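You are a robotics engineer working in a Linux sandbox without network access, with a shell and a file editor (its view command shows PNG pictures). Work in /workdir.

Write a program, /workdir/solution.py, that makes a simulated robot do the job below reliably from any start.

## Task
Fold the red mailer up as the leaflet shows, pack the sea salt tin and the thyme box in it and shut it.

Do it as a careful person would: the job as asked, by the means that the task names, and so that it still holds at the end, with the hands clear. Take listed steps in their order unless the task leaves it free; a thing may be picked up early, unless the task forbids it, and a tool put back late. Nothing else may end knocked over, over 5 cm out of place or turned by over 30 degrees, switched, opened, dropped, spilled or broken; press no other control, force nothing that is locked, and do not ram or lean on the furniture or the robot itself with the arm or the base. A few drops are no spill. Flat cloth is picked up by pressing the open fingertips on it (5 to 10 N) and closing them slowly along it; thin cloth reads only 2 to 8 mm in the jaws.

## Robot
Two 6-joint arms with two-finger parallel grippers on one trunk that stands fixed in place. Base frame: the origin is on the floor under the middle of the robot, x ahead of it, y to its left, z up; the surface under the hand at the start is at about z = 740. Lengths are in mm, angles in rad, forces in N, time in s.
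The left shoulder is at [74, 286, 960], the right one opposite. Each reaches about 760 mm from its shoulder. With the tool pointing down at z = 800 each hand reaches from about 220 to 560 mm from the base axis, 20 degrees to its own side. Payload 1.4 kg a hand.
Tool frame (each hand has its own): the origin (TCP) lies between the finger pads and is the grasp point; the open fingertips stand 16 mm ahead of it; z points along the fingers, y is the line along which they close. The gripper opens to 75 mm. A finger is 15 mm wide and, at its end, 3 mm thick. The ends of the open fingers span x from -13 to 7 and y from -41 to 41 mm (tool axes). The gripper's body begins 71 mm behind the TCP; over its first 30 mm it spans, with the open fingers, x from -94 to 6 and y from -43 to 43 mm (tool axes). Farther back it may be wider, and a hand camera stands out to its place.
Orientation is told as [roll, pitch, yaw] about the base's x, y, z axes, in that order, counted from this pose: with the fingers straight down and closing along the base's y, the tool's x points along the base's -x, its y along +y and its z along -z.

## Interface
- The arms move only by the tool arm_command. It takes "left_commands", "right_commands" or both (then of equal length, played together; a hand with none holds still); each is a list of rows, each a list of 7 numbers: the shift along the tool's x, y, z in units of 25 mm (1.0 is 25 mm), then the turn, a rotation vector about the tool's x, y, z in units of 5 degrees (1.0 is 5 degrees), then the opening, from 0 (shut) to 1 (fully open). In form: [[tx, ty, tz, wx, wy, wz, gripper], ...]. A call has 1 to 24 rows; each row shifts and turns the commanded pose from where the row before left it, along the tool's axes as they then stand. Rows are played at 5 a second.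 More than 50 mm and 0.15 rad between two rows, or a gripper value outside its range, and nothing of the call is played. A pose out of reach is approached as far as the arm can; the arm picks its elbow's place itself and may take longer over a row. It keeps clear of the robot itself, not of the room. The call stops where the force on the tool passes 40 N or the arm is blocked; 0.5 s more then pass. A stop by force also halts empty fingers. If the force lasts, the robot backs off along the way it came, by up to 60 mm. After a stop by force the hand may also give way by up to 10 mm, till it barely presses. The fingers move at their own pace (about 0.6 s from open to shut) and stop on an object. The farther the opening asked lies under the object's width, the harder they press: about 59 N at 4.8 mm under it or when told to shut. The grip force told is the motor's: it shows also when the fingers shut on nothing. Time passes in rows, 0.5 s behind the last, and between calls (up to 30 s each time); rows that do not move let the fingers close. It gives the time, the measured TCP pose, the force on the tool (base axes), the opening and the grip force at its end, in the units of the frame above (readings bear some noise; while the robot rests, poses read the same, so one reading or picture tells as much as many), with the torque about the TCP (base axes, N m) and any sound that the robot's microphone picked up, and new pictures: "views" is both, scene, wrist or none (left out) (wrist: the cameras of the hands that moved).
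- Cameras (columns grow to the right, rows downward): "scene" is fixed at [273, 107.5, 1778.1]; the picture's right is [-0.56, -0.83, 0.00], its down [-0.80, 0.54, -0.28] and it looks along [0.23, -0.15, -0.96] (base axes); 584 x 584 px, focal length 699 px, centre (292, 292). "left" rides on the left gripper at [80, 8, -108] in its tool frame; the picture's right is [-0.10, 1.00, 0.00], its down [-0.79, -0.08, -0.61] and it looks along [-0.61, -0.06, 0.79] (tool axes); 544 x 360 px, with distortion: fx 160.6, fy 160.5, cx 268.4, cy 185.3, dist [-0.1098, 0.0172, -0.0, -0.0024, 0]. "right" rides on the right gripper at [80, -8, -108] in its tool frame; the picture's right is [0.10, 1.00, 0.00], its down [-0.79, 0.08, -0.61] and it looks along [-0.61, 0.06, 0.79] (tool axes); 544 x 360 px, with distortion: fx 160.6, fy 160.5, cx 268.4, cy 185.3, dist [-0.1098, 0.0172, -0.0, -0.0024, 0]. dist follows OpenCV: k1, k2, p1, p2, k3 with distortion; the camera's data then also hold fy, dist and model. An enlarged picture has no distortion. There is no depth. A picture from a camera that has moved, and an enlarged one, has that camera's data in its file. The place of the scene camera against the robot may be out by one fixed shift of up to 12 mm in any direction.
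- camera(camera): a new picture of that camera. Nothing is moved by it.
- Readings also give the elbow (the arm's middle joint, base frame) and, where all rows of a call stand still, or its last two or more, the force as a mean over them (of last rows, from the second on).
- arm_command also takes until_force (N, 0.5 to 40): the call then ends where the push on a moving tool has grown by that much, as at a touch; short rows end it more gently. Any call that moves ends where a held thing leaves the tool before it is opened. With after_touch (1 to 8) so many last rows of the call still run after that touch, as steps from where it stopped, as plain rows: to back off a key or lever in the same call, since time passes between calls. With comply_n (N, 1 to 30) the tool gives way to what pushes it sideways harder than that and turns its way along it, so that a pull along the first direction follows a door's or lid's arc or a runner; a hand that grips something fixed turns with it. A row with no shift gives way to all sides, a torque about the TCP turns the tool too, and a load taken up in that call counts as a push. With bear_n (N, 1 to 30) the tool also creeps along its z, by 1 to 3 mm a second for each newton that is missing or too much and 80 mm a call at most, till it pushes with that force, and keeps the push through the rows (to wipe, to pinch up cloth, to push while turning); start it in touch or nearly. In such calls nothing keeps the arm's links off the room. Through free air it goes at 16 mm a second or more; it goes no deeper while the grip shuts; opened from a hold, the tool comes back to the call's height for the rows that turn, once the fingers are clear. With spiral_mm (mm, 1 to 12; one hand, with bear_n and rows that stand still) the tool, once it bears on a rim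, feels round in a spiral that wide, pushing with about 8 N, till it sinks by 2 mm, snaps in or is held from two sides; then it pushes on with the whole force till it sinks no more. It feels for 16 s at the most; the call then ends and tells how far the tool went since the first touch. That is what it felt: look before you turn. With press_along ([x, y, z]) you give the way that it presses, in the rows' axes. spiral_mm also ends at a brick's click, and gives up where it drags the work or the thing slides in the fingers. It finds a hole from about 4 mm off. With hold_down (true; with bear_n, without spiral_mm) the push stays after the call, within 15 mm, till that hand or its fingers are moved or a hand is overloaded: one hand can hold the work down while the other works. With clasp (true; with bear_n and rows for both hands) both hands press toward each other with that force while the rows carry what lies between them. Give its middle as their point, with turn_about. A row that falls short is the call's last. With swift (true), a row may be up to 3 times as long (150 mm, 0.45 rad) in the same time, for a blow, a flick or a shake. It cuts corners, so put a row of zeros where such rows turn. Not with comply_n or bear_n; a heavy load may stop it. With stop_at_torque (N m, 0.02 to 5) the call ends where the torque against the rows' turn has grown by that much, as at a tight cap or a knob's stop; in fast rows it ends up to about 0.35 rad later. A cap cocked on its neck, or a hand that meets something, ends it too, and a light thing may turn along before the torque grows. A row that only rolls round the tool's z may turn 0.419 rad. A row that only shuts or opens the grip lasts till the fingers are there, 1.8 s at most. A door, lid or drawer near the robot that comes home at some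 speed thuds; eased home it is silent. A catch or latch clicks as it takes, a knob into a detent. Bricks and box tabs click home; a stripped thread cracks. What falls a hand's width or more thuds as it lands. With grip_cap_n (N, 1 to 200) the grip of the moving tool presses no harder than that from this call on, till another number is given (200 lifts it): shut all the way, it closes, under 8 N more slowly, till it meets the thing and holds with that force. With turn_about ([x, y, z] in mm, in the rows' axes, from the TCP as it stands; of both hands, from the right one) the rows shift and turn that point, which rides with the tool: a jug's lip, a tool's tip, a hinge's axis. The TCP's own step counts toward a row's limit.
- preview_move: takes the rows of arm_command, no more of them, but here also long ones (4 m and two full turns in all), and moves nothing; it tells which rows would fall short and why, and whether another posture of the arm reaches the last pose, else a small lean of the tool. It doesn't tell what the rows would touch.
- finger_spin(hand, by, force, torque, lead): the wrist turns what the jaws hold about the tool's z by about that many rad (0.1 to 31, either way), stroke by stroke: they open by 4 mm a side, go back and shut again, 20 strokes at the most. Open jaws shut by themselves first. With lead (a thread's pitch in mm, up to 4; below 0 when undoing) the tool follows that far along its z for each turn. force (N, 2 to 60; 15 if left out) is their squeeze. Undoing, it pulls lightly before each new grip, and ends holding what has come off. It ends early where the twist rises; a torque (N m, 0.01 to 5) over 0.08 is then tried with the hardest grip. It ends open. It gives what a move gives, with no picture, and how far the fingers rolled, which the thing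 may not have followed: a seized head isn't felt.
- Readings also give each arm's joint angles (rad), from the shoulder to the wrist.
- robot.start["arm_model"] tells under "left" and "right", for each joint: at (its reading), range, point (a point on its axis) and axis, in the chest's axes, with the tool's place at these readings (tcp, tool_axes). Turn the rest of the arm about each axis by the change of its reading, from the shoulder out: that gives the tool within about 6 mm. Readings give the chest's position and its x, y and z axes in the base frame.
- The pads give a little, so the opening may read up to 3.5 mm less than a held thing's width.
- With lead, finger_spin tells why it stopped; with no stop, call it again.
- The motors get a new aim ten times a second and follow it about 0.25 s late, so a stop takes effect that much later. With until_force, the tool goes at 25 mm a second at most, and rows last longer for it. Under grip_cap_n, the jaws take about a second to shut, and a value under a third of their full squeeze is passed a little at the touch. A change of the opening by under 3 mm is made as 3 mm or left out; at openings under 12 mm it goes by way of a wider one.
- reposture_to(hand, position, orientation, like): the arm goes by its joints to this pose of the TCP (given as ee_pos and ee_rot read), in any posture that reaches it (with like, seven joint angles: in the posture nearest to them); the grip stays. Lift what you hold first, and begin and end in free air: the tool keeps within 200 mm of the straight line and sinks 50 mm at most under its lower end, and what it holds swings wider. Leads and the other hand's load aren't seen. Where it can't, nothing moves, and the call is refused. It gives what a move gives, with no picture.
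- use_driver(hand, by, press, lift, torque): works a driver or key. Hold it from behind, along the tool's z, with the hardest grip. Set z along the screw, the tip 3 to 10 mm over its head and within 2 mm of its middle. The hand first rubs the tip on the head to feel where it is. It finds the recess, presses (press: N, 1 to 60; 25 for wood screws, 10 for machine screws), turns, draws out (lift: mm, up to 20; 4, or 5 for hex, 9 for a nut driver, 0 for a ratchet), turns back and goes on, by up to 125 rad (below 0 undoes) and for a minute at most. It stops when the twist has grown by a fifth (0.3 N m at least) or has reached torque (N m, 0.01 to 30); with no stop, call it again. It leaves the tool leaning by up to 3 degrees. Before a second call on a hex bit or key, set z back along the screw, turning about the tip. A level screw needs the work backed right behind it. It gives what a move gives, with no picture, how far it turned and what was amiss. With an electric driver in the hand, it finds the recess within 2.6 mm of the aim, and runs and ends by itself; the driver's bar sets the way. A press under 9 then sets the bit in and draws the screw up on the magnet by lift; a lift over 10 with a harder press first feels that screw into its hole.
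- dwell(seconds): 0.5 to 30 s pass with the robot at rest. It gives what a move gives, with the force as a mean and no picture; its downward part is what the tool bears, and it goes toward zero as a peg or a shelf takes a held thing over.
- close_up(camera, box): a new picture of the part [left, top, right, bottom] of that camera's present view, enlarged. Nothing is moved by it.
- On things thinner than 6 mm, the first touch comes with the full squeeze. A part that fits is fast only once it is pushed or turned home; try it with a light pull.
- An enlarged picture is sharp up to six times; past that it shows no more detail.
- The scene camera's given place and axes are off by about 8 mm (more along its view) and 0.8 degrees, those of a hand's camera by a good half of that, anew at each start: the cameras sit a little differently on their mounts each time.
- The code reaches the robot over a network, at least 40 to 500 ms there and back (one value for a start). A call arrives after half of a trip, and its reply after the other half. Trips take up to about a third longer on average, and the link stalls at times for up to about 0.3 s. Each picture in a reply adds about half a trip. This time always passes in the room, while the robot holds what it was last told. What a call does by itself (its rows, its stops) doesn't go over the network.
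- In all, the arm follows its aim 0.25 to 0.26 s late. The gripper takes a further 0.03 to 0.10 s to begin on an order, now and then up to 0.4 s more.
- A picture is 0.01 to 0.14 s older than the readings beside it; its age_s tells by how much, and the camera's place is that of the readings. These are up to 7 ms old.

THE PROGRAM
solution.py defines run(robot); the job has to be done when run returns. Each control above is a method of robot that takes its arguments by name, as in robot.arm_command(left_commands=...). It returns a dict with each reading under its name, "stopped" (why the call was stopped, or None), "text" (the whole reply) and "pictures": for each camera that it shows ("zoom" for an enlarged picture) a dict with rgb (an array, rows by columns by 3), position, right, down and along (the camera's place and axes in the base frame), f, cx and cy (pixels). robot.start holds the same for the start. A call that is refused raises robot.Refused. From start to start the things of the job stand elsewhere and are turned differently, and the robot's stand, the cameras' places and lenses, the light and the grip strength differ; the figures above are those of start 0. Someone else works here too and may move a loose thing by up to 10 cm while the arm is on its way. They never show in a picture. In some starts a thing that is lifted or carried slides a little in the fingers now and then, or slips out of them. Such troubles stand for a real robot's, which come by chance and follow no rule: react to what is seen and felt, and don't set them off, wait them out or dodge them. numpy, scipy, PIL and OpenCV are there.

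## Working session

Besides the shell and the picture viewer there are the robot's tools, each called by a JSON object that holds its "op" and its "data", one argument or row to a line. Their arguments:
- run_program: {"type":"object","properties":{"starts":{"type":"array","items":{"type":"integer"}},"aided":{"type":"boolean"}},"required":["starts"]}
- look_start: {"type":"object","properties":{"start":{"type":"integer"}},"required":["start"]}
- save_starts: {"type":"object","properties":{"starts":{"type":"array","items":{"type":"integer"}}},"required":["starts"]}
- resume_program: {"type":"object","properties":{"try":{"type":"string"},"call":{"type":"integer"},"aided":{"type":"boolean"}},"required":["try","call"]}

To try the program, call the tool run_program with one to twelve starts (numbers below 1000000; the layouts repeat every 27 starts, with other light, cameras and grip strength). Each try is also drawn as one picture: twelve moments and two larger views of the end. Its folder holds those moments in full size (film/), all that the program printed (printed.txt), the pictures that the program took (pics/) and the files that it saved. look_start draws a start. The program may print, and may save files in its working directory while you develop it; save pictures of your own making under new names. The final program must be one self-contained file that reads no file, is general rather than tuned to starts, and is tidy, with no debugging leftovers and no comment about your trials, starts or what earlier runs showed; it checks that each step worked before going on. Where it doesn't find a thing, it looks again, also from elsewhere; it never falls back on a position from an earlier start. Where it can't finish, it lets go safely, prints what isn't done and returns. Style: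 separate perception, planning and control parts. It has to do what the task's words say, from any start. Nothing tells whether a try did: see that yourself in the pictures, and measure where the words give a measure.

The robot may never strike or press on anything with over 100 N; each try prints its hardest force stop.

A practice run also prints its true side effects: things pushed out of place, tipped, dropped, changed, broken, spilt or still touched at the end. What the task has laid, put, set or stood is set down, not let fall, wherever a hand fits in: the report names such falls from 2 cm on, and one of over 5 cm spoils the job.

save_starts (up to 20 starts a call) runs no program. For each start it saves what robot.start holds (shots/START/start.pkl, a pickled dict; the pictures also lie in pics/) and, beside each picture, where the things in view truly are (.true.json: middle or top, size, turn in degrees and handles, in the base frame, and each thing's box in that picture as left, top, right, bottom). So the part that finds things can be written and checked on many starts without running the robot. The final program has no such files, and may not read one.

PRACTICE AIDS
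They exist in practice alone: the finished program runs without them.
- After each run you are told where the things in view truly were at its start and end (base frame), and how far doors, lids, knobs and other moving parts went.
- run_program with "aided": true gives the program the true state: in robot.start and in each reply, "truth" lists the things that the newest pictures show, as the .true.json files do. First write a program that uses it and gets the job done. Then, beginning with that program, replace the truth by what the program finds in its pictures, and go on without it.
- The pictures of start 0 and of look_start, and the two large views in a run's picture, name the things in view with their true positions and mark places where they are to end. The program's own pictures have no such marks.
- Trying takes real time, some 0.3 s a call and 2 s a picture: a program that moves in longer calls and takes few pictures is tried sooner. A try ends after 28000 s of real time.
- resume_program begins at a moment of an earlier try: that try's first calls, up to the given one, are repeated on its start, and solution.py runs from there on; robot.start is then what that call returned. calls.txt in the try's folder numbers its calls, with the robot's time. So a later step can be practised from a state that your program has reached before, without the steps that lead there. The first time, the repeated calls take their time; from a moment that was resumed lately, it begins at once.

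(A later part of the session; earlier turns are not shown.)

```bash
cd /workdir; awk '/STEP 6/{f=1} f' runs/084_start40/log.txt | cut -c1-140 | head -24; grep bench runs/084_start40/log.txt; echo; awk '/STEP 6/{f=1} /STEP 7/{f=0} f' runs/084_start39/log.txt | cut -c1-100 | tail -7
```

```text
[101 161] STEP 6 raise the front wall
[102 169]    raise_front:7 l m-8,-11,14 g32 F-4,-4,2
[103 170]    raise_front:7 l m-3,-2,-2 g32 F-4,-3,4
[104 171]    raise_front:7 l m1,5,3 g32 F-2,-2,5
[105 172]    raise_front:7 l m3,2,0 g32 F-2,-4,3
[106 173]    raise_front:7 l m2,-1,-2 g32 F0,1,-6
[109 173] LOOK raise_front:7 s259/267 l169/181 r218/226 @388,-3,-114 t0 e-0.1,0.2,-0.2 T0
[110 176]    raise_front:10 l m-2,0,1 g32 F-3,-3,5
[111 177]    raise_front:11 l m3,6,7 g2 F2,0,-5
[112 182]    raise_front:12 l m-4,14,8 g3 F2,-6,10
[113 195]    raise_front:13
[114 198]    raise_front:14 l m3,-6,6 g2 F-1,6,0
[115 199]    raise_front:14 l m3,4,5 g2 F-2,-1,6
[116 200]    raise_front:14 l m3,4,5 g2 F0,-2,8
[117 200]    raise_front:14 l m3,5,5 g2 F0,-2,8
[118 202]    raise_front:15 l m33,9,-47 g15 F0,0,0 left hand out of reach, approached as far as the arm can: row 1 (row 1: the arm can't tak
[119 207]    raise_front:16 l m23,11,-73 g3 F5,-6,3 r m1,-4,-3 g0 F-4,8,-1
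[122 207] LOST raise_front:16 s0/0 l0/0 r0/0 @916,29,-114 t0 e460.1,-66.0,-98.2 T13 ft=82(120) Ro=-0(9) Lfe=0(-9) Rfe=-2(-12) Rbe=-1(6)
[125 207] LOST raise_front:16 s8/186 l13/75 r56/199 @456,348,-137 t-10 e-69.7,110.4,-120.7 T14 ft=42(121) bk=-6(1) ld=-15(0) tk=10 Lo=-5(0) 
[125 207] ## 6!raise_front:the mailer was lost from sight
[126 216]    withdraw:12 l m30,-11,-76 g23 F2,1,-4
[127 217]    withdraw:15 l m25,-12,-86 g0 F3,-7,1
[128 221]    withdraw:12 r m-1,4,3 g20 F2,-10,-4
[129 222]    withdraw:15 r m2,-6,0 g0 F1,1,1
[43 60] bench 280.0 [390.   0.]

[116 188]    raise_front:14 l m7,0,6 g2 F0,6,2
[117 189]    raise_front:14 l m7,3,5 g2 F-1,2,6
[118 190]    raise_front:14 l m7,5,5 g2 F0,0,6
[119 191]    raise_front:14 l m6,4,4 g2 F0,-2,6
[120 192]    raise_front:15 l m-9,7,-1 g30 F1,1,-2
[121 197]    raise_front:16 l m-3,1,-1 g0 F5,-9,-1 r m-1,0,1 g0 F1,-5,2
[124 197] LOOK raise_front:16 s195/221 l281/317 r225/238 @392,-5,-113 t-0 e-0.7,1.0,0.1 T0 ft=80(80)
```

```bash
cd /workdir && grep "^\[118 " runs/084_start40/log.txt; grep -h "out of reach, appr" runs/*/log.txt runs/*/printed.txt | sed 's/.*out of reach, approached as far as the arm can://' | cut -c1-200 | sort | uniq | head -20
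```

```text
[118 202]    raise_front:15 l m33,9,-47 g15 F0,0,0 left hand out of reach, approached as far as the arm can: row 1 (row 1: the arm can't take that pose from this posture; short by 0.0 mm and 0.105 rad)
 row 1 (row 1: joint 6 at its end (1 is at the shoulder); short by 10.0 mm and 0.017 rad)
 row 1 (row 1: joint 6 at its end (1 is at the shoulder); short by 12.0 mm and 0.017 rad)
 row 1 (row 1: joint 6 at its end (1 is at the shoulder); short by 12.0 mm and 0.052 rad)
 row 1 (row 1: joint 6 at its end (1 is at the shoulder); short by 13.0 mm and 0.035 rad)
 row 1 (row 1: joint 6 at its end (1 is at the shoulder); short by 4.0 mm and 0.017 rad)
 row 1 (row 1: the arm can't take that pose from this posture; short by "]
 row 1 (row 1: the arm can't take that pose from this posture; short by 0.0 mm and 0.105 rad)
 row 1 (row 1: the arm would meet the robot's body; short by 16.0 mm and 0.017 rad)
 row 1 (row 1: the arm would meet the robot's body; short by 26.0 mm and 0.017 rad)
 row 11 (row 11: the arm can't take that pose from this posture; short by 12.0 mm and 0.017 rad)
 row 13 (row 13: the arm can't take that pose from this posture; short by 15.0 mm and 0.035 rad)
 row 16 (row 16: joint 4 at its end (1 is at the shoulder); short by 3.0 mm and 0.052 rad)']
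 row 19 (row 19: the arm would meet the robot's body; short by 5.0 mm and 0.0 rad)"]
 row 2 (row 2: the arm can't take that pose from this posture; short by 8.0 mm and 0.07 rad)
 row 2 (row 2: the arm would meet the robot's body; short by 6.0 mm and 0.017 rad)"]
 row 3 (row 3: the arm can't take that pose from this posture; short by 12.0 mm and 0.017 rad)"]
 row 5 (row 5: the arm would meet the robot's body; short by 11.0 mm and"]
```

```bash
cd /workdir && cat src/arm.py
```

```text
# ---------------------------------------------------------------- model of an arm

TIP = np.array([0, 0, 16.0])
STROKE = 75.0
STIFFNESS = np.array([80, 80, 80, 10, 10, 10.0])            # N m per rad
FRICTION = np.array([0.6, 0.4, 0.48, 0.16, 0.16, 0.145])    # N m
FRICTION_SHARE = np.array([0.15, 0.176, 0.176, 0.06, 0.1, 0.1])
FLEX = np.array([0, 1, 1.3, 6, 5, 5])                       # mrad per N m, between motor and link
DROOP = np.array([0, 0.67, 0.2, 0, 0, 0])                   # mrad per N m of the arm's weight
STAND_EDGE, STAND_LEVEL, STAND_HALF = 159.0, 832.0, 38.0    # the beam that the arms stand on, with a margin
FINGER = np.array([(x, y, z) for z, back, thick in ((17, -6, 4), (-25, -50, 18), (-48, -92, 28), (-71, -92, 28))
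                   for x in (back, 8) for y in (-1, thick)], float)
HAND = [corners((-94, -48, -101), (6, 48, -66)), corners((-80, -36, -200), (-8, 36, -101)),
        corners((0, -12, -138), (70, 12, -115)), corners((60, -26, -138), (104, 26, -96))]
BALL = unit(np.vstack([corners((-1, -1, -1), (1, 1, 1)), np.eye(3), -np.eye(3)]))


def hand_parts(gap):
    """Convex pieces that enclose a hand, in the tool's frame."""
    finger = FINGER + gap / 2 * Y
    return [finger, finger * (1, -1, 1), *HAND]


def camera_pose(picture):
    axes = np.transpose([picture['right'], picture['down'], picture['along']])
    return pose(Rotation.from_matrix(axes).as_matrix(), picture['position'])


def nudge(errors):
    """A small shift (mm) and turn (mrad) of a camera in its own axes."""
    return pose(rotvec(errors[3:6] / 1000), errors[:3])


def nudge_effects(camera):
    return np.kron(np.diag([1, 0.001]), camera[:3, :3])


class ArmModel:
    """Where hand and camera truly are, given the motors' angles and the arm's errors."""

    OFFSET, SAG, PLAY, BASE, MOUNT = (slice(k, k + 6) for k in range(0, 30, 6))
    MEAN = np.ravel([[0] * 6, [0, 1.1, 1.6, 7.4, 11, 0], [-3.3, -1.6, -0.5, -2.5, -2.3, -3], [0, 0, 0, 0, -14, 0],
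                     [0] * 6])
    SPREAD = np.ravel([[13, 9, 8, 42, 25, 42], [0.01, 0.3, 0.4, 1, 2, 1], [0.3, 0.3, 0.7, 1.5, 1.2, 1.8],
                       [6, 3, 3, 5, 7, 0.01], [3.5, 3.5, 5, 5, 7, 5]])

    def __init__(self, side, start):
        self.kin = Kinematics(start['arm_model'][side], np.array([0, 0, round(start['chest position'][2])]))
        self.errors = np.array(self.MEAN, float)
        self.mount = inverse(read_pose(start, side)) @ camera_pose(start['pictures'][side])

    def torques(self, q, force=(0, 0, 0), at=TIP):
        """Joint torques from the arm's weight, and those that make the tool's point push with a force."""
        tool, points, axes = self.kin.chain(q)
        masses = np.array([0, 1.4, 1.0, 0.45, 0.4, 0.7])
        centres = np.vstack([(points[:4] + points[1:5]) / 2, points[5], apply(tool, [-40, 0, -90])])
        beyond = np.triu(np.tile(masses, (6, 1)))
        moments = (beyond @ centres - beyond.sum(1)[:, None] * points) / 1000
        weight = -9.81 * (moments[:, 1] * axes[:, 0] - moments[:, 0] * axes[:, 1])
        return weight, np.cross(axes, (apply(tool, at) - points) / 1000) @ np.asarray(force, float)

    def bend(self, weight, push, sense):
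        """How far the links stand from their motors' angles."""
        errors = self.errors
        return (errors[self.OFFSET] + errors[self.SAG] * weight + errors[self.PLAY] * sense - FLEX * push) / 1000

    def seat(self):
        """How the whole arm is shifted and tilted."""
        return shift(self.kin.points[0]) @ nudge(self.errors[self.BASE]) @ shift(-self.kin.points[0])

    def true_pose(self, motors, sense, force=(0, 0, 0), at=TIP):
        return self.seat() @ self.kin.forward(motors + self.bend(*self.torques(motors, force, at), sense))

    def camera(self, motors, sense, force, at):
        """The camera's true pose, and how each error shifts (3 rows) and turns (3 rows) it."""
        weight, push = self.torques(motors, force, at)
        tool, points, axes = self.kin.chain(motors + self.bend(weight, push, sense))
        camera = tool @ self.mount @ nudge(self.errors[self.MOUNT])
        joints, tilts = (np.vstack([np.cross(spins, camera[:3, 3] - pivots).T, spins.T]) / 1000
                         for spins, pivots in ((axes, points), (np.eye(3), points[0])))
        effects = np.hstack([joints, joints * weight, joints * sense, np.eye(6, 3), tilts, nudge_effects(camera)])
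        return self.seat() @ camera, effects

    def solids(self, tool, gap):
        """Convex pieces that enclose hand and arm."""
        points = apply(self.seat(), self.kin.chain(self.joints(tool)[0])[1])
        return ([apply(tool, part) for part in hand_parts(gap)]
                + [np.vstack([a + 52 * BALL, b + 52 * BALL]) for a, b in zip(points[1:4], points[2:5])])

    def joints(self, tool):
        return self.kin.solve(inverse(self.seat()) @ tool)

    def nearest(self, tool, at):
        """Joint angles for a pose; where the wrist is at its limit, the hand turns a little about its point."""
        limits = (self.kin.range + (0.06, -0.06)).T + self.errors[self.OFFSET] / 1000
        for _ in range(6):
            q = self.joints(tool)[0]
            excess = (q - q.clip(*limits))[3:]
            if np.abs(excess).max() < 0.005:
                break
            tool = about(apply(tool, at), rotvec(-0.8 * excess @ self.kin.chain(q)[2][3:])) @ tool
        return q

    def shortfall(self, tool, at):
        """How far from a pose the tool's point would stay for the arm's limits."""
        q = self.nearest(tool, at).clip(*self.kin.range.T)
        return np.linalg.norm(apply(self.seat() @ self.kin.forward(q), at) - apply(tool, at))

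    def ease(self, tool):
        """The room (rad) that the joints have left at a pose, or less if it is too near the stand."""
        q, room = self.joints(tool)
        return min(room, 0.5 - (self.off_the_stand(q) - self.kin.forward(q))[0, 3] / 10)

    def order(self, q, sense, force, at):
        """The motor angles to ask for, so that the links come to rest at q and push with the force."""
        weight, push = self.torques(q, force, at)
        friction = FRICTION + FRICTION_SHARE * np.abs(weight - push)
        motors = q - self.bend(weight, push, sense) - DROOP * weight / 1000
        return (motors + (push + friction * sense) / STIFFNESS).clip(*(self.kin.range + (0.02, -0.02)).T)

    def off_the_stand(self, q):
        """The tool pose at q, moved ahead as far as wrist, hand and camera need to clear the robot's stand."""
        tool, points, _ = self.kin.chain(q)
        centres = np.vstack([points[3:5], apply(tool, [(-44, 0, -85), (86, 0, -122)])])
        radii = np.array([54, 64, 74, 32.0])
        height = np.maximum(0, np.abs(centres[:, 2] - STAND_LEVEL) - STAND_HALF)
        reach = np.sqrt(np.maximum(0, radii ** 2 - height ** 2)) - 3 * np.maximum(0, height - radii)
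        return shift(X * max(0, (STAND_EDGE + reach - centres[:, 0]).max())) @ tool
```

```bash
cd /workdir && cat src/job.py
```

```text
class Worker:
    """Keeps track of the mailer and the items, and has the hands' basic skills."""

    def __init__(self, robot):
        self.rig = Rig(robot)
        self.arms = self.rig.arms
        self.eyes = Eyes(self.rig)
        self.state = {**FLAT, 'x': 385, 'y': 0, 'yaw': -90}
        self.expected = {}
        self.locked = {('top', -1): 0, ('top', 1): 0}
        self.places = {}
        self.holds = {}
        self.bench = None

    def go(self, s, *moves, within=None):
        """Queue moves that are given in the mailer's frame, or within another."""
        where = footing(self.state) if within is None else within
        for move in moves:
            self.arms[s].to(*move._replace(goal=None if move.goal is None else where @ move.goal,
                                           force=where[:3, :3] @ move.force))

    def do(self, s, moves, **options):
        self.go(s, *moves)
        self.rig.play(**options)

    def reach(self, s, moves, within=2, tries=3):
        self.go(s, *moves)
        self.rig.settle(self.arms[s], within=within, tries=tries)

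    def make_way(self, s, goal, gap=0):
        """Queue what detour a hand needs on its way to a goal."""
        arm = self.arms[s]
        parts = hand_parts(max(gap, arm.width)) + [LOAD] * (self.holds.get(s) in ITEMS)
        for stop in detour(arm.model, arm.aim, goal, parts, {**self.state, **self.expected}):
            arm.to(stop)

    def travel(self, s, goal, gap=0, step=30):
        self.make_way(s, goal, gap)
        return self.arms[s].to(goal, gap, step=step)

    def approach(self, s, moves):
        """Bring a hand up to the mailer, and make sure that this is still where it was."""
        before = footing(self.state)
        self.make_way(s, before @ moves[0].goal)
        self.reach(s, moves)
        self.look()
        if apart(before, footing(self.state)) > 7:
            raise Trouble('the mailer has moved')

    def touch(self, s, hand, force):
        self.arms[s].to(hand, step=4).to(force=-force * Z, rows=4)

    def lift_off(self, s, height=70):
        arm = self.arms[s].to(rows=3)
        arm.to(up(12, arm.aim), step=6).to(up(height - 12, arm.aim))

    def stand_by(self, *sides, where=WATCH):
        middle = place(np.clip(self.state['x'], 375, 440), np.clip(self.state['y'], -120, 120), -90)
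        for s in sides or self.arms:
            if s not in self.holds:
                self.travel(s, middle @ tilted(s, *where))

    def let_go(self, *sides):
        """Open the hands that hold the mailer and take them away from it."""
        for s in sides or self.arms:
            if held := self.holds.pop(s, None):
                arm = self.arms[s].to(rows=3).to(gap=30, rows=3)
                arm.to(up(60, arm.aim) if held == 'front' else back_off(80, arm.aim), step=15)
                self.stand_by(s)
                self.rig.play()

    def withdraw(self):
        """From wherever they are, the hands set down what they carry, open a little and back away."""
        with contextlib.suppress(Trouble):
            self.rig.play()
        for s, arm in sorted(self.arms.items(), key=lambda pair: pair[0] in self.holds):
            held = self.holds.pop(s, None)
            with contextlib.suppress(Trouble):
                if held in ITEMS:
                    self.set_down(held, 85)
            with contextlib.suppress(Trouble):
                arm.to(arm.pose, rows=2).to(gap=min(STROKE, arm.width + 20), rows=3)
                arm.to(up(10, back_off(60, arm.aim)), step=12).to(up(40, arm.aim))
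                self.rig.play(grip_cap_n=200)
            with contextlib.suppress(Trouble):
                self.stand_by(s)
                self.rig.play()

    def overview(self, where):
        for s in self.arms:
            self.travel(s, place(385, 0, -90) @ tilted(s, *where))
        return self.eyes.views()

    def survey(self):
        """Find the flat blank, calibrate arms and cameras on it, find the items and map the counter."""
        for where in SURVEYS:
            views = self.overview(where)
            for s, arm in self.arms.items():
                for hand in CALIBRATION + SURVEYS[:1]:
                    arm.to(place(385, 0, -90) @ tilted(s, *hand), step=40)
                    views.append(self.eyes.view(arm.side))
            views.append(self.eyes.view('scene'))
            if state := self.eyes.calibrate(views):
                break
        else:
            raise Trouble('the flat mailer was not found')
        self.state = state
        for item in ITEMS:
            self.search(item, views[-1:])
        self.bench = Bench(*map_counter(views, state, self.places.values()))

    def look(self):
        """Bring the mailer's state up to date from where the hands are; failing that, search for it."""
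        guess = {**self.state, **self.expected}
        points = np.vstack(footprint(self.state) + footprint(guess))
        locked = {**self.locked, 'front': 89.5} if 'front' in self.holds.values() else self.locked
        state = track_mailer(self.eyes.views(points), self.state, self.expected, locked)
        state = state or track_mailer(self.eyes.views(), self.state, self.expected, locked, 120)
        if not state:
            raise Trouble('the mailer was lost from sight')
        self.state, self.expected = state, {}

    def review(self):
        self.stand_by()
        self.look()

    def recover(self):
        """Get clear and find the mailer again, if need be from elsewhere."""
        self.withdraw()
        for where in [WATCH] + SURVEYS:
            with contextlib.suppress(Trouble):
                self.stand_by(where=where)
                return self.look()
        raise Trouble('the mailer was not found')

    def sight(self, item, guess):
        """The item's pose, if a close-up shows it near a guess; the hand's own camera counts first when near."""
        arm = self.arms[item.side]
        near = np.linalg.norm((arm.aim - guess)[:3, 3]) < 180
        for name in (arm.side, 'scene') if near else ('scene', arm.side):
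            if view := self.eyes.view(name, apply(guess, ROUND_ITEM)):
                where, clear = fit_item([view], item, guess, LYING)
                if clear > 0.5:
                    return where
        return None

    def search(self, item, views=()):
        """Find an item on the counter, in views at hand or else in new ones from several places."""
        for batch in itertools.chain([views], map(self.overview, SURVEYS)):
            for view in batch:
                guess, match = search_item(view, item)
                if match > 0.12 and (where := self.sight(item, guess)) is not None:
                    self.places[item] = where
                    return
        raise Trouble(f'the {item.name} was not found')

    def confirm(self, item, where):
        """Where the item lies, a hand being about to touch it; trouble if that is not where it was."""
        self.places.pop(item, None)
        seen = self.sight(item, where)
        if seen is not None:
            self.places[item] = seen
        if seen is None or apart(seen, where) > 25:
            raise Trouble(f'the {item.name} has moved')
        return seen

    def slide(self, paths, force):
        """The hands press their fingertips down and take what is under them along the paths."""
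        rows = max(steps_between(*path[:2], 12, 0.1) for path in paths.values())
        for s, path in paths.items():
            self.touch(s, path[0], force)
            pushes = [force * (0.6 * unit(apply(b, TIP) - apply(a, TIP)) - Z) for a, b in zip(path, path[1:])]
            self.arms[s].to(force=pushes[0], rows=2)
            for hand, push in zip(path[1:], pushes):
                self.arms[s].to(hand, force=push, rows=rows)
        self.rig.play()
        for s in paths:
            self.arms[s].to(self.arms[s].pose, force=-force * Z, rows=2)
            self.lift_off(s)

    def pick(self, item):
        """Take an item off the counter, first sliding it into reach if need be."""
        arm = self.arms[item.side]
        for _ in range(3):
            if item not in self.places:
                self.search(item)
            where, ease = easier_end(arm.model, self.places[item], self.state)
            if ease > 0.12:
                break
            way = way_into_reach(arm.model, where, self.state, self.bench.taken)
            self.rig.settle(self.travel(item.side, up(40, pull_path(arm.model, where, way)[0])))
            path = pull_path(arm.model, self.confirm(item, where), way)
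            del self.places[item]
            self.rig.settle(arm.to(up(8, path[0])))
            self.slide({item.side: path}, 6)
        else:
            raise Trouble(f'the {item.name} is out of reach')
        self.travel(item.side, up(90, where @ ITEM_GRASP), STROKE).to(up(45, where @ ITEM_GRASP))
        grasp = self.confirm(item, where) @ ITEM_GRASP
        del self.places[item]
        self.rig.settle(arm.to(up(22, grasp)))
        self.rig.settle(arm.to(grasp), tries=2)
        arm.to(gap=0, rows=0).to(rows=6)
        self.rig.play(grip_cap_n=12)
        self.holds[item.side] = item
        arm.to(up(12, grasp), step=6)
        self.check_held(item)

    def check_held(self, item):
        self.rig.play()
        if abs(self.arms[item.side].width - item.width) > 8:
            self.holds.pop(item.side, None)
            raise Trouble(f'the {item.name} is not in the hand')

    def set_down(self, item, height):
        """Carry the item in hand at a height to a place out of the way, and lay it there."""
        arm = self.arms[item.side]
        where = self.bench.parking(arm.model, arm.aim, self.bench.needed(footing(self.state)))
        arm.to(up(COUNTER + height - (arm.aim @ inverse(ITEM_GRASP))[2, 3], arm.aim), step=15)
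        self.travel(item.side, up(height, where @ ITEM_GRASP), step=20).to(up(12, where @ ITEM_GRASP), step=15)
        self.rig.settle(arm, within=3)
        self.check_held(item)
        arm.to(where @ ITEM_GRASP, force=-2 * Z, step=4).to(gap=item.width - 3, rows=0).to(gap=STROKE, rows=4)
        arm.to(up(80, arm.aim), step=20)
        self.holds.pop(item.side, None)
        self.confirm(item, where)

    def hold_front(self, s, goal):
        """A hand takes the mailer by its front wall, moves it to the goal and holds it down there."""
        if self.holds.get(s) == 'front':
            return
        ease = {side: self.arms[side].model.ease(footing(self.state) @ on_front_wall(side, 90)) for side in self.arms}
        if ease[s] < min(0.08, ease[-s]):
            self.hold_front(-s, goal)
        if self.holds:
            self.let_go()
            self.look()
        self.approach(s, [Move(up(55, on_front_wall(s, self.state['front'])), 34)])
        self.reach(s, [Move(on_front_wall(s, self.state['front']), step=12)], 1.5, 2)
        self.do(s, [Move(gap=0, rows=7), Move(rows=2)], grip_cap_n=200)
        self.holds[s] = 'front'
        self.move_by_front(s, goal)
        self.go(s, Move(force=-18 * Z, rows=4))
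        self.look()
        if apart(footing(self.state), goal) > 20:
            raise Trouble('the front wall is not held')

    def move_by_front(self, s, goal):
        self.expected.update(spot_of(goal))
        for k in range(1, 5):
            self.go(s, Move(on_front_wall(s, 89.5)), within=mix(footing(self.state), goal, k / 4))
        self.rig.settle(self.arms[s])

    def hold_tuck(self, s):
        """A hand takes the tuck by its faces."""
        def grasp():
            return on_tuck(s, self.state['lid'], self.state['tuck'], self.state['back'])

        self.approach(s, [Move(shift(s * 50 * X) @ back_off(70, grasp()), 40), Move(back_off(55, grasp()))])
        self.do(s, [Move(grasp(), step=12), Move(gap=0, rows=8), Move(rows=2)], grip_cap_n=200)
        self.holds[s] = 'tuck'

    def press_on_wall(self, s, hand, force):
        """Press on a side wall's top; after a slip, a little to the other side. Tells whether the fingers stay."""
        for _ in range(3):
            self.reach(s, [Move(up(25, hand), 0), Move(up(7, hand), step=8)], 1.5)
            self.do(s, [Move(hand, step=3), Move(force=-force * Z, rows=12)])
            across, _, height = self.arms[s].miss() @ footing(self.state)[:3, :3]
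            if height > -6:
                return True
            self.lift_off(s, 30)
            self.look()
            hand = shift(-np.copysign(2.5, across) * X) @ hand
        return False

    def hold_side_wall(self):
        """The left hand holds the mailer down by the top of its side wall."""
        self.let_go()
        self.review()
        self.approach(-1, [Move(shift(-70 * X) @ up(30, WALL_HOLDER), 0), Move(up(25, WALL_HOLDER), step=15)])
        if not self.press_on_wall(-1, WALL_HOLDER, 20):
            raise Trouble('the finger slips off the side wall')
        self.holds[-1] = 'side'

    def push_through(self, s, stages, within, seconds):
        """Push a flap round stage by stage, and hold it there till its crease has set."""
        for stage in stages:
            self.reach(s, stage, within, 1)
        self.rig.ask('dwell', seconds=seconds)


class Job(Worker):
    """The steps of the leaflet, each with the check that tells whether it is done."""

    def __init__(self, robot):
        super().__init__(robot)
        self.packed = set()
        self.limits = {(flap, s): angle for flap, angle in OVERFOLDS.items() for s in (-1, 1)}
        self.pressed_home = False

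    def steps(self):
        """Each step's name, check and action."""
        def step(name, check, action, *arguments):
            return name, functools.partial(check, *arguments), functools.partial(action, *arguments)

        def past(angle):
            return lambda hinge: self.state[hinge] > angle

        yield 'look round', lambda: self.bench, self.survey
        for item in ITEMS:
            yield step(f'put the {item.name} aside', self.is_aside, self.put_aside, item)
        for panel in FLIPS:
            yield step('break the creases', self.is_flipped, self.flip, panel)
        yield 'raise the front wall', lambda: self.state['front'] > 68, self.raise_front
        yield 'break the back crease', lambda: self.state['back'] > 9, self.break_back
        yield 'raise the back wall', lambda: self.state['back'] > 82, self.raise_back
        for s in (1, -1):
            for ear in EAR_HAND:
                yield step('fold the ears in', past(84), self.fold_ear, (ear, s))
            yield step('raise the outer walls', past(28), self.lift_side, ('outer', s))
            yield step('roll the side walls in', self.is_rolled, self.roll_side, s)
        for item in ITEMS:
            yield step(f'pack the {item.name}', self.packed.__contains__, self.pack, item)
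        yield 'fold the tuck', lambda: self.state['tuck'] > 50, self.fold_tuck
        for s in (-1, 1):
            yield step('fold the wings', past(86), self.fold_wing, ('wing', s))
        yield 'shut the lid', self.is_shut, self.shut

    def complete(self, check, action, tries=5):
        """Act until the check holds, starting afresh after any trouble."""
        reason = 'it does not hold'
        for _ in range(tries):
            if check():
                return
            try:
                action()
            except Trouble as trouble:
                reason = trouble
                self.recover()
        if not check():
            raise Trouble(reason)

    def is_aside(self, item):
        return item in self.places and not (cover(item_corners(item, self.places[item]), 3)
                                            & self.bench.needed(footing(self.state))).any()

    def put_aside(self, item):
        self.pick(item)
        self.set_down(item, 12)
        self.stand_by(item.side)

    def bring_blank(self):
        """Two fingertips drag the blank to where it is first folded."""
        for _ in range(8):
            if apart(footing(self.state), self.bench.flip) < 20:
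                return
            before, goal = footing(self.state), self.bench.next_stroke(footing(self.state))
            paths = drag_paths(self.state, goal)
            for s, path in paths.items():
                self.arms[s].to(up(80, path[0]), 0).to(up(8, path[0]), step=15)
            self.rig.settle(*self.arms.values(), within=2)
            self.look()
            if apart(before, footing(self.state)) > 12:
                raise Trouble('the mailer has moved')
            self.expected.update(spot_of(goal))
            self.slide(paths, 11)
            self.review()
        raise Trouble('the blank does not follow the fingers')

    def is_flipped(self, panel):
        return np.degrees(np.arccos(panel_poses(self.state)[panel][2, 2])) > (9 if panel in CENTRAL else 13)

    def flip(self, panel):
        self.bring_blank()
        s, moves = FLIPS[panel][0], flip_moves(panel)
        self.approach(s, moves['approach'])
        self.reach(s, moves['approach'][1:], 1.5)
        self.expected[panel] = 17
        self.do(s, moves['press'])
        self.do(s, moves['squeeze'], grip_cap_n=15)
        self.do(s, moves['swing'])
        self.do(s, moves['release'], grip_cap_n=15)
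        self.review()

    def raise_front(self):
        self.bring_blank()

        def plan():
            back = inverse(footing(self.state))
            return front_moves(self.state['front'], back @ self.bench.swing, back @ self.bench.flip)

        self.approach(-1, plan()['approach'])
        moves = plan()
        self.expected.update(spot_of(self.bench.flip), front=82)
        self.do(-1, moves['fork'])
        self.do(-1, moves['grasp'], grip_cap_n=200)
        self.do(-1, moves['fold'])
        self.rig.ask('dwell', seconds=12)
        self.reach(-1, moves['return'])
        self.do(-1, moves['release'])
        self.review()

    def break_back(self):
        """One hand holds the back wall on the counter; the other swings the floor up till the crease yields."""
        self.hold_front(-1, self.bench.flip)
        self.reach(1, [Move(up(70, BACK_HOLDER), 0), Move(up(8, BACK_HOLDER), step=15)])
        self.touch(1, footing(self.state) @ BACK_HOLDER, 26)
        self.rig.play()
        self.expected.update(back=20, tip=18)
        self.reach(-1, [floor_swing(angle) for angle in range(0, 53, 13)], 4, 2)
        self.rig.ask('dwell', seconds=6)
        self.do(-1, [Move(floor_swing(26).goal, step=8)])
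        self.lift_off(1, 90)
        self.stand_by(1)
        self.rig.play()
        self.go(-1, floor_swing(0))
        self.move_by_front(-1, self.bench.push)
        self.let_go()
        self.look()

    def raise_back(self):
        if apart(footing(self.state), self.bench.push) > 35:
            self.hold_front(-1, self.bench.push)
            self.let_go()
            self.look()
        moves = back_moves()
        self.approach(-1, [Move(up(110, FLOOR_HOLDER), 0), Move(up(40, FLOOR_HOLDER))])
        self.expected.update(back=82, tip=0)
        self.reach(-1, [Move(up(8, FLOOR_HOLDER), step=15)], 3)
        self.touch(-1, footing(self.state) @ FLOOR_HOLDER, 28)
        self.reach(1, moves['approach'], 3)
        self.go(1, *moves['enter'])
        self.push_through(1, moves['stages'], 5, 0.5)
        force = 3
        for _ in range(6):
            self.do(1, [back_push(138, force)])
            self.expected.update(back=139, lid=0)
            self.look()
            lack = 144.5 - overfold(self.state)
            if lack < 1.5:
                break
            force += min(4, lack / 1.5)
        self.rig.ask('dwell', seconds=12)
        self.expected.update(back=86, lid=0)
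        self.do(1, moves['release'])
        self.lift_off(-1, 110)
        self.review()
        if self.state['back'] > 70:
            self.locked['tip'] = 0

    def limit(self, flap):
        """How far to push a flap so that it springs back to a right angle: farther, if once was not enough."""
        if self.state[flap] > 74:
            self.limits[flap] = min(170, self.limits[flap] + min(12, (92 - self.state[flap]) / SET))
        return self.limits[flap]

    def fold_ear(self, ear):
        s = ear[1]
        self.hold_front(-s, self.bench.fold)
        moves = ear_moves(*ear, self.state, self.limit(ear))
        self.expected[ear] = 89
        self.reach(s, moves['approach'], 3, 2)
        self.push_through(s, moves['stages'], 3, 12)
        self.do(s, moves['release'])
        self.review()

    def lift_side(self, wall):
        s = wall[1]
        self.hold_front(-s, self.bench.fold)
        moves = lift_moves(s, self.state['inner', s])
        self.expected[wall] = 40
        self.reach(s, moves['approach'], 2, 2)
        self.do(s, moves['enter'])
        self.reach(s, moves['raise'], 4, 1)
        self.do(s, moves['release'])
        self.review()

    def is_rolled(self, s):
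        return ('outer', s) in self.locked

    def latch(self, s, moves):
        """Squeeze the double wall and draw its inner half down. Tells whether the tabs clicked home."""
        arm, clicks = self.arms[s], self.rig.clicks
        self.reach(s, moves['straddle'], 3, 2)
        if arm.miss()[2] > 8:
            raise Trouble('the side wall is not between the fingers')
        self.do(s, moves['narrow'], grip_cap_n=200)
        self.do(s, moves['squeeze'])
        for grip, phase in ((6, 'ease'), (9, 'regrip'), (4, 'regrip')):
            for stroke in [moves[phase]] + [[move] for move in moves['draw']]:
                if self.rig.clicks < clicks + 2:
                    self.do(s, stroke, grip_cap_n=grip)
        arm.to(arm.pose, rows=3)
        self.rig.play(grip_cap_n=2)
        self.do(s, [Move(gap=40, rows=6)], grip_cap_n=200)
        arm.to(up(70, arm.aim))
        return self.rig.clicks > clicks

    def roll_side(self, s):
        self.hold_front(-s, self.bench.fold)
        if not self.is_rolled(-s):
            self.expected.update(back=86)
            for moves in upright_moves(s, self.state).values():
                self.do(s, moves)
        moves = roll_moves(s, self.state['outer', s], curled=('top', s) not in self.locked)
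        self.expected.update({('outer', s): 52, ('top', s): 30, ('inner', s): 73})
        if self.state['outer', s] < 75:
            self.reach(s, moves['approach'], 2, 2)
            self.locked.pop(('top', s), None)
            self.push_through(s, moves['stages'], 4, 8)
        else:
            self.reach(s, moves['above'])
        if not self.latch(s, moves):
            return self.review()
        done = {('outer', s): 90, ('top', s): 94, ('inner', s): 86, **{(ear, s): 90 for ear in EAR_HAND}}
        self.expected.update(done, back=89)
        if self.press_on_wall(s, on_side_wall(s), 24):
            self.lift_off(s, 30)
        self.review()
        if self.state['outer', s] > 84:
            self.locked.update(done, front=89.5, back=89.5)

    def pack(self, item):
        if apart(footing(self.state), self.bench.pack) > 15:
            self.let_go()
            self.hold_front(1, self.bench.pack)
        self.let_go()
        where = self.places[item] if item in self.places else self.peek(item)
        if not lies_inside(where, self.state):
            self.carry_in(item)
            where = self.peek(item)
        if lies_inside(where, self.state) and not lies_neatly(item, where, self.state):
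            path = stow_path(item, self.places.pop(item), self.state)
            self.rig.settle(self.arms[item.side].to(up(80, path[0]), 24).to(up(8, path[0]), step=12))
            self.slide({item.side: path}, 4)
            where = self.peek(item)
        if lies_inside(where, self.state):
            self.packed.add(item)
        self.review()

    def peek(self, item):
        """Where an item lies, looking into the box first."""
        self.stand_by(item.side, where=PEEK)
        self.look()
        if (where := self.sight(item, footing(self.state) @ berth(item))) is None:
            self.search(item, self.eyes.views())
        else:
            self.places[item] = where
        return self.places[item]

    def carry_in(self, item):
        s, arm = item.side, self.arms[item.side]
        self.pick(item)
        for stage in ('beside', 'over'):
            self.approach(s, pack_moves(item, ITEM_GRASP)[stage])
            self.check_held(item)
        held = arm.pose @ inverse(ITEM_GRASP)
        seen, clear = fit_item(self.eyes.views(apply(held, ROUND_ITEM)), item, held, IN_HAND)
        moves = pack_moves(item, inverse(seen) @ arm.pose if clear > 0.42 else ITEM_GRASP)
        self.reach(s, moves['align'], 1.5)
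        self.check_held(item)
        self.reach(s, moves['lower'], 1.5, 2)
        self.do(s, moves['rest'])
        del self.holds[s]
        self.do(s, moves['release'])

    def fold_tuck(self):
        self.hold_front(-1, self.bench.pack)
        self.hold_tuck(1)
        moves = tuck_moves(1)
        self.expected.update(lid=-5, tuck=68)
        self.do(1, moves['fold'])
        self.rig.ask('dwell', seconds=10)
        self.reach(1, moves['return'], 3, 2)
        self.do(1, [Move(force=-10 * Z, rows=3)])
        self.let_go(-1)
        self.look()

    def fold_wing(self, wing):
        s = wing[1]
        if self.holds.get(-s) != 'tuck':
            self.let_go()
            self.look()
            self.hold_tuck(-s)
            self.expected.update(lid=-5, tuck=68)
            self.reach(-s, [Move(on_tuck(-s, -5, 70))], 3, 2)
            self.go(-s, Move(force=-10 * Z, rows=3))
            self.look()
        moves = wing_moves(s, self.state, self.limit(wing))
        self.expected[wing] = 93
        self.reach(s, moves['approach'], 3, 2)
        self.push_through(s, moves['stages'], 2.5, 12)
        self.do(s, moves['release'])
        self.review()

    def is_tucked(self):
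        return self.state['lid'] > 57 and self.state['tuck'] > np.interp(self.state['lid'], [60, 85], [92, 78])

    def is_shut(self):
        return self.pressed_home and self.is_tucked() and self.state['lid'] > 81

    def steer_tuck(self, moves):
        self.reach(1, moves['approach'])
        self.expected.update(lid=68, tuck=103)
        self.do(1, moves['bend'])
        self.do(1, moves['pinch'], grip_cap_n=8)
        for stage in moves['steer']:
            self.reach(1, stage, 4, 2)
        self.do(1, moves['change'], grip_cap_n=200)
        self.look()
        if not self.is_tucked():
            self.expected.update(lid=35, tuck=68)
            raise Trouble('the tuck is not inside')

    def shut(self):
        self.hold_side_wall()
        if self.state['lid'] < 5:
            self.expected.update(lid=17)
            self.do(1, lean_moves())
            self.look()
        moves = lid_moves(self.state)
        if self.is_tucked():
            self.reach(1, moves['above'], 3)
        else:
            self.steer_tuck(moves)
        self.expected.update(lid=91, tuck=89)
        self.do(1, moves['lower'])
        self.do(1, moves['press'])
        self.rig.ask('dwell', seconds=12)
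        self.pressed_home = self.arms[1].miss()[2] < 4
        self.lift_off(1, 60)
        self.let_go()
        self.review()


def run(robot):
    job = Job(robot)
    steps = list(job.steps())
    for number, (_, check, action) in enumerate(steps):
        try:
            job.complete(check, action)
        except Trouble as trouble:
            job.withdraw()
            print(f'Stopped: {trouble}. Not done:', ', '.join(dict.fromkeys(step[0] for step in steps[number:])))
            return
    print('The mailer is folded, packed and shut.')
```

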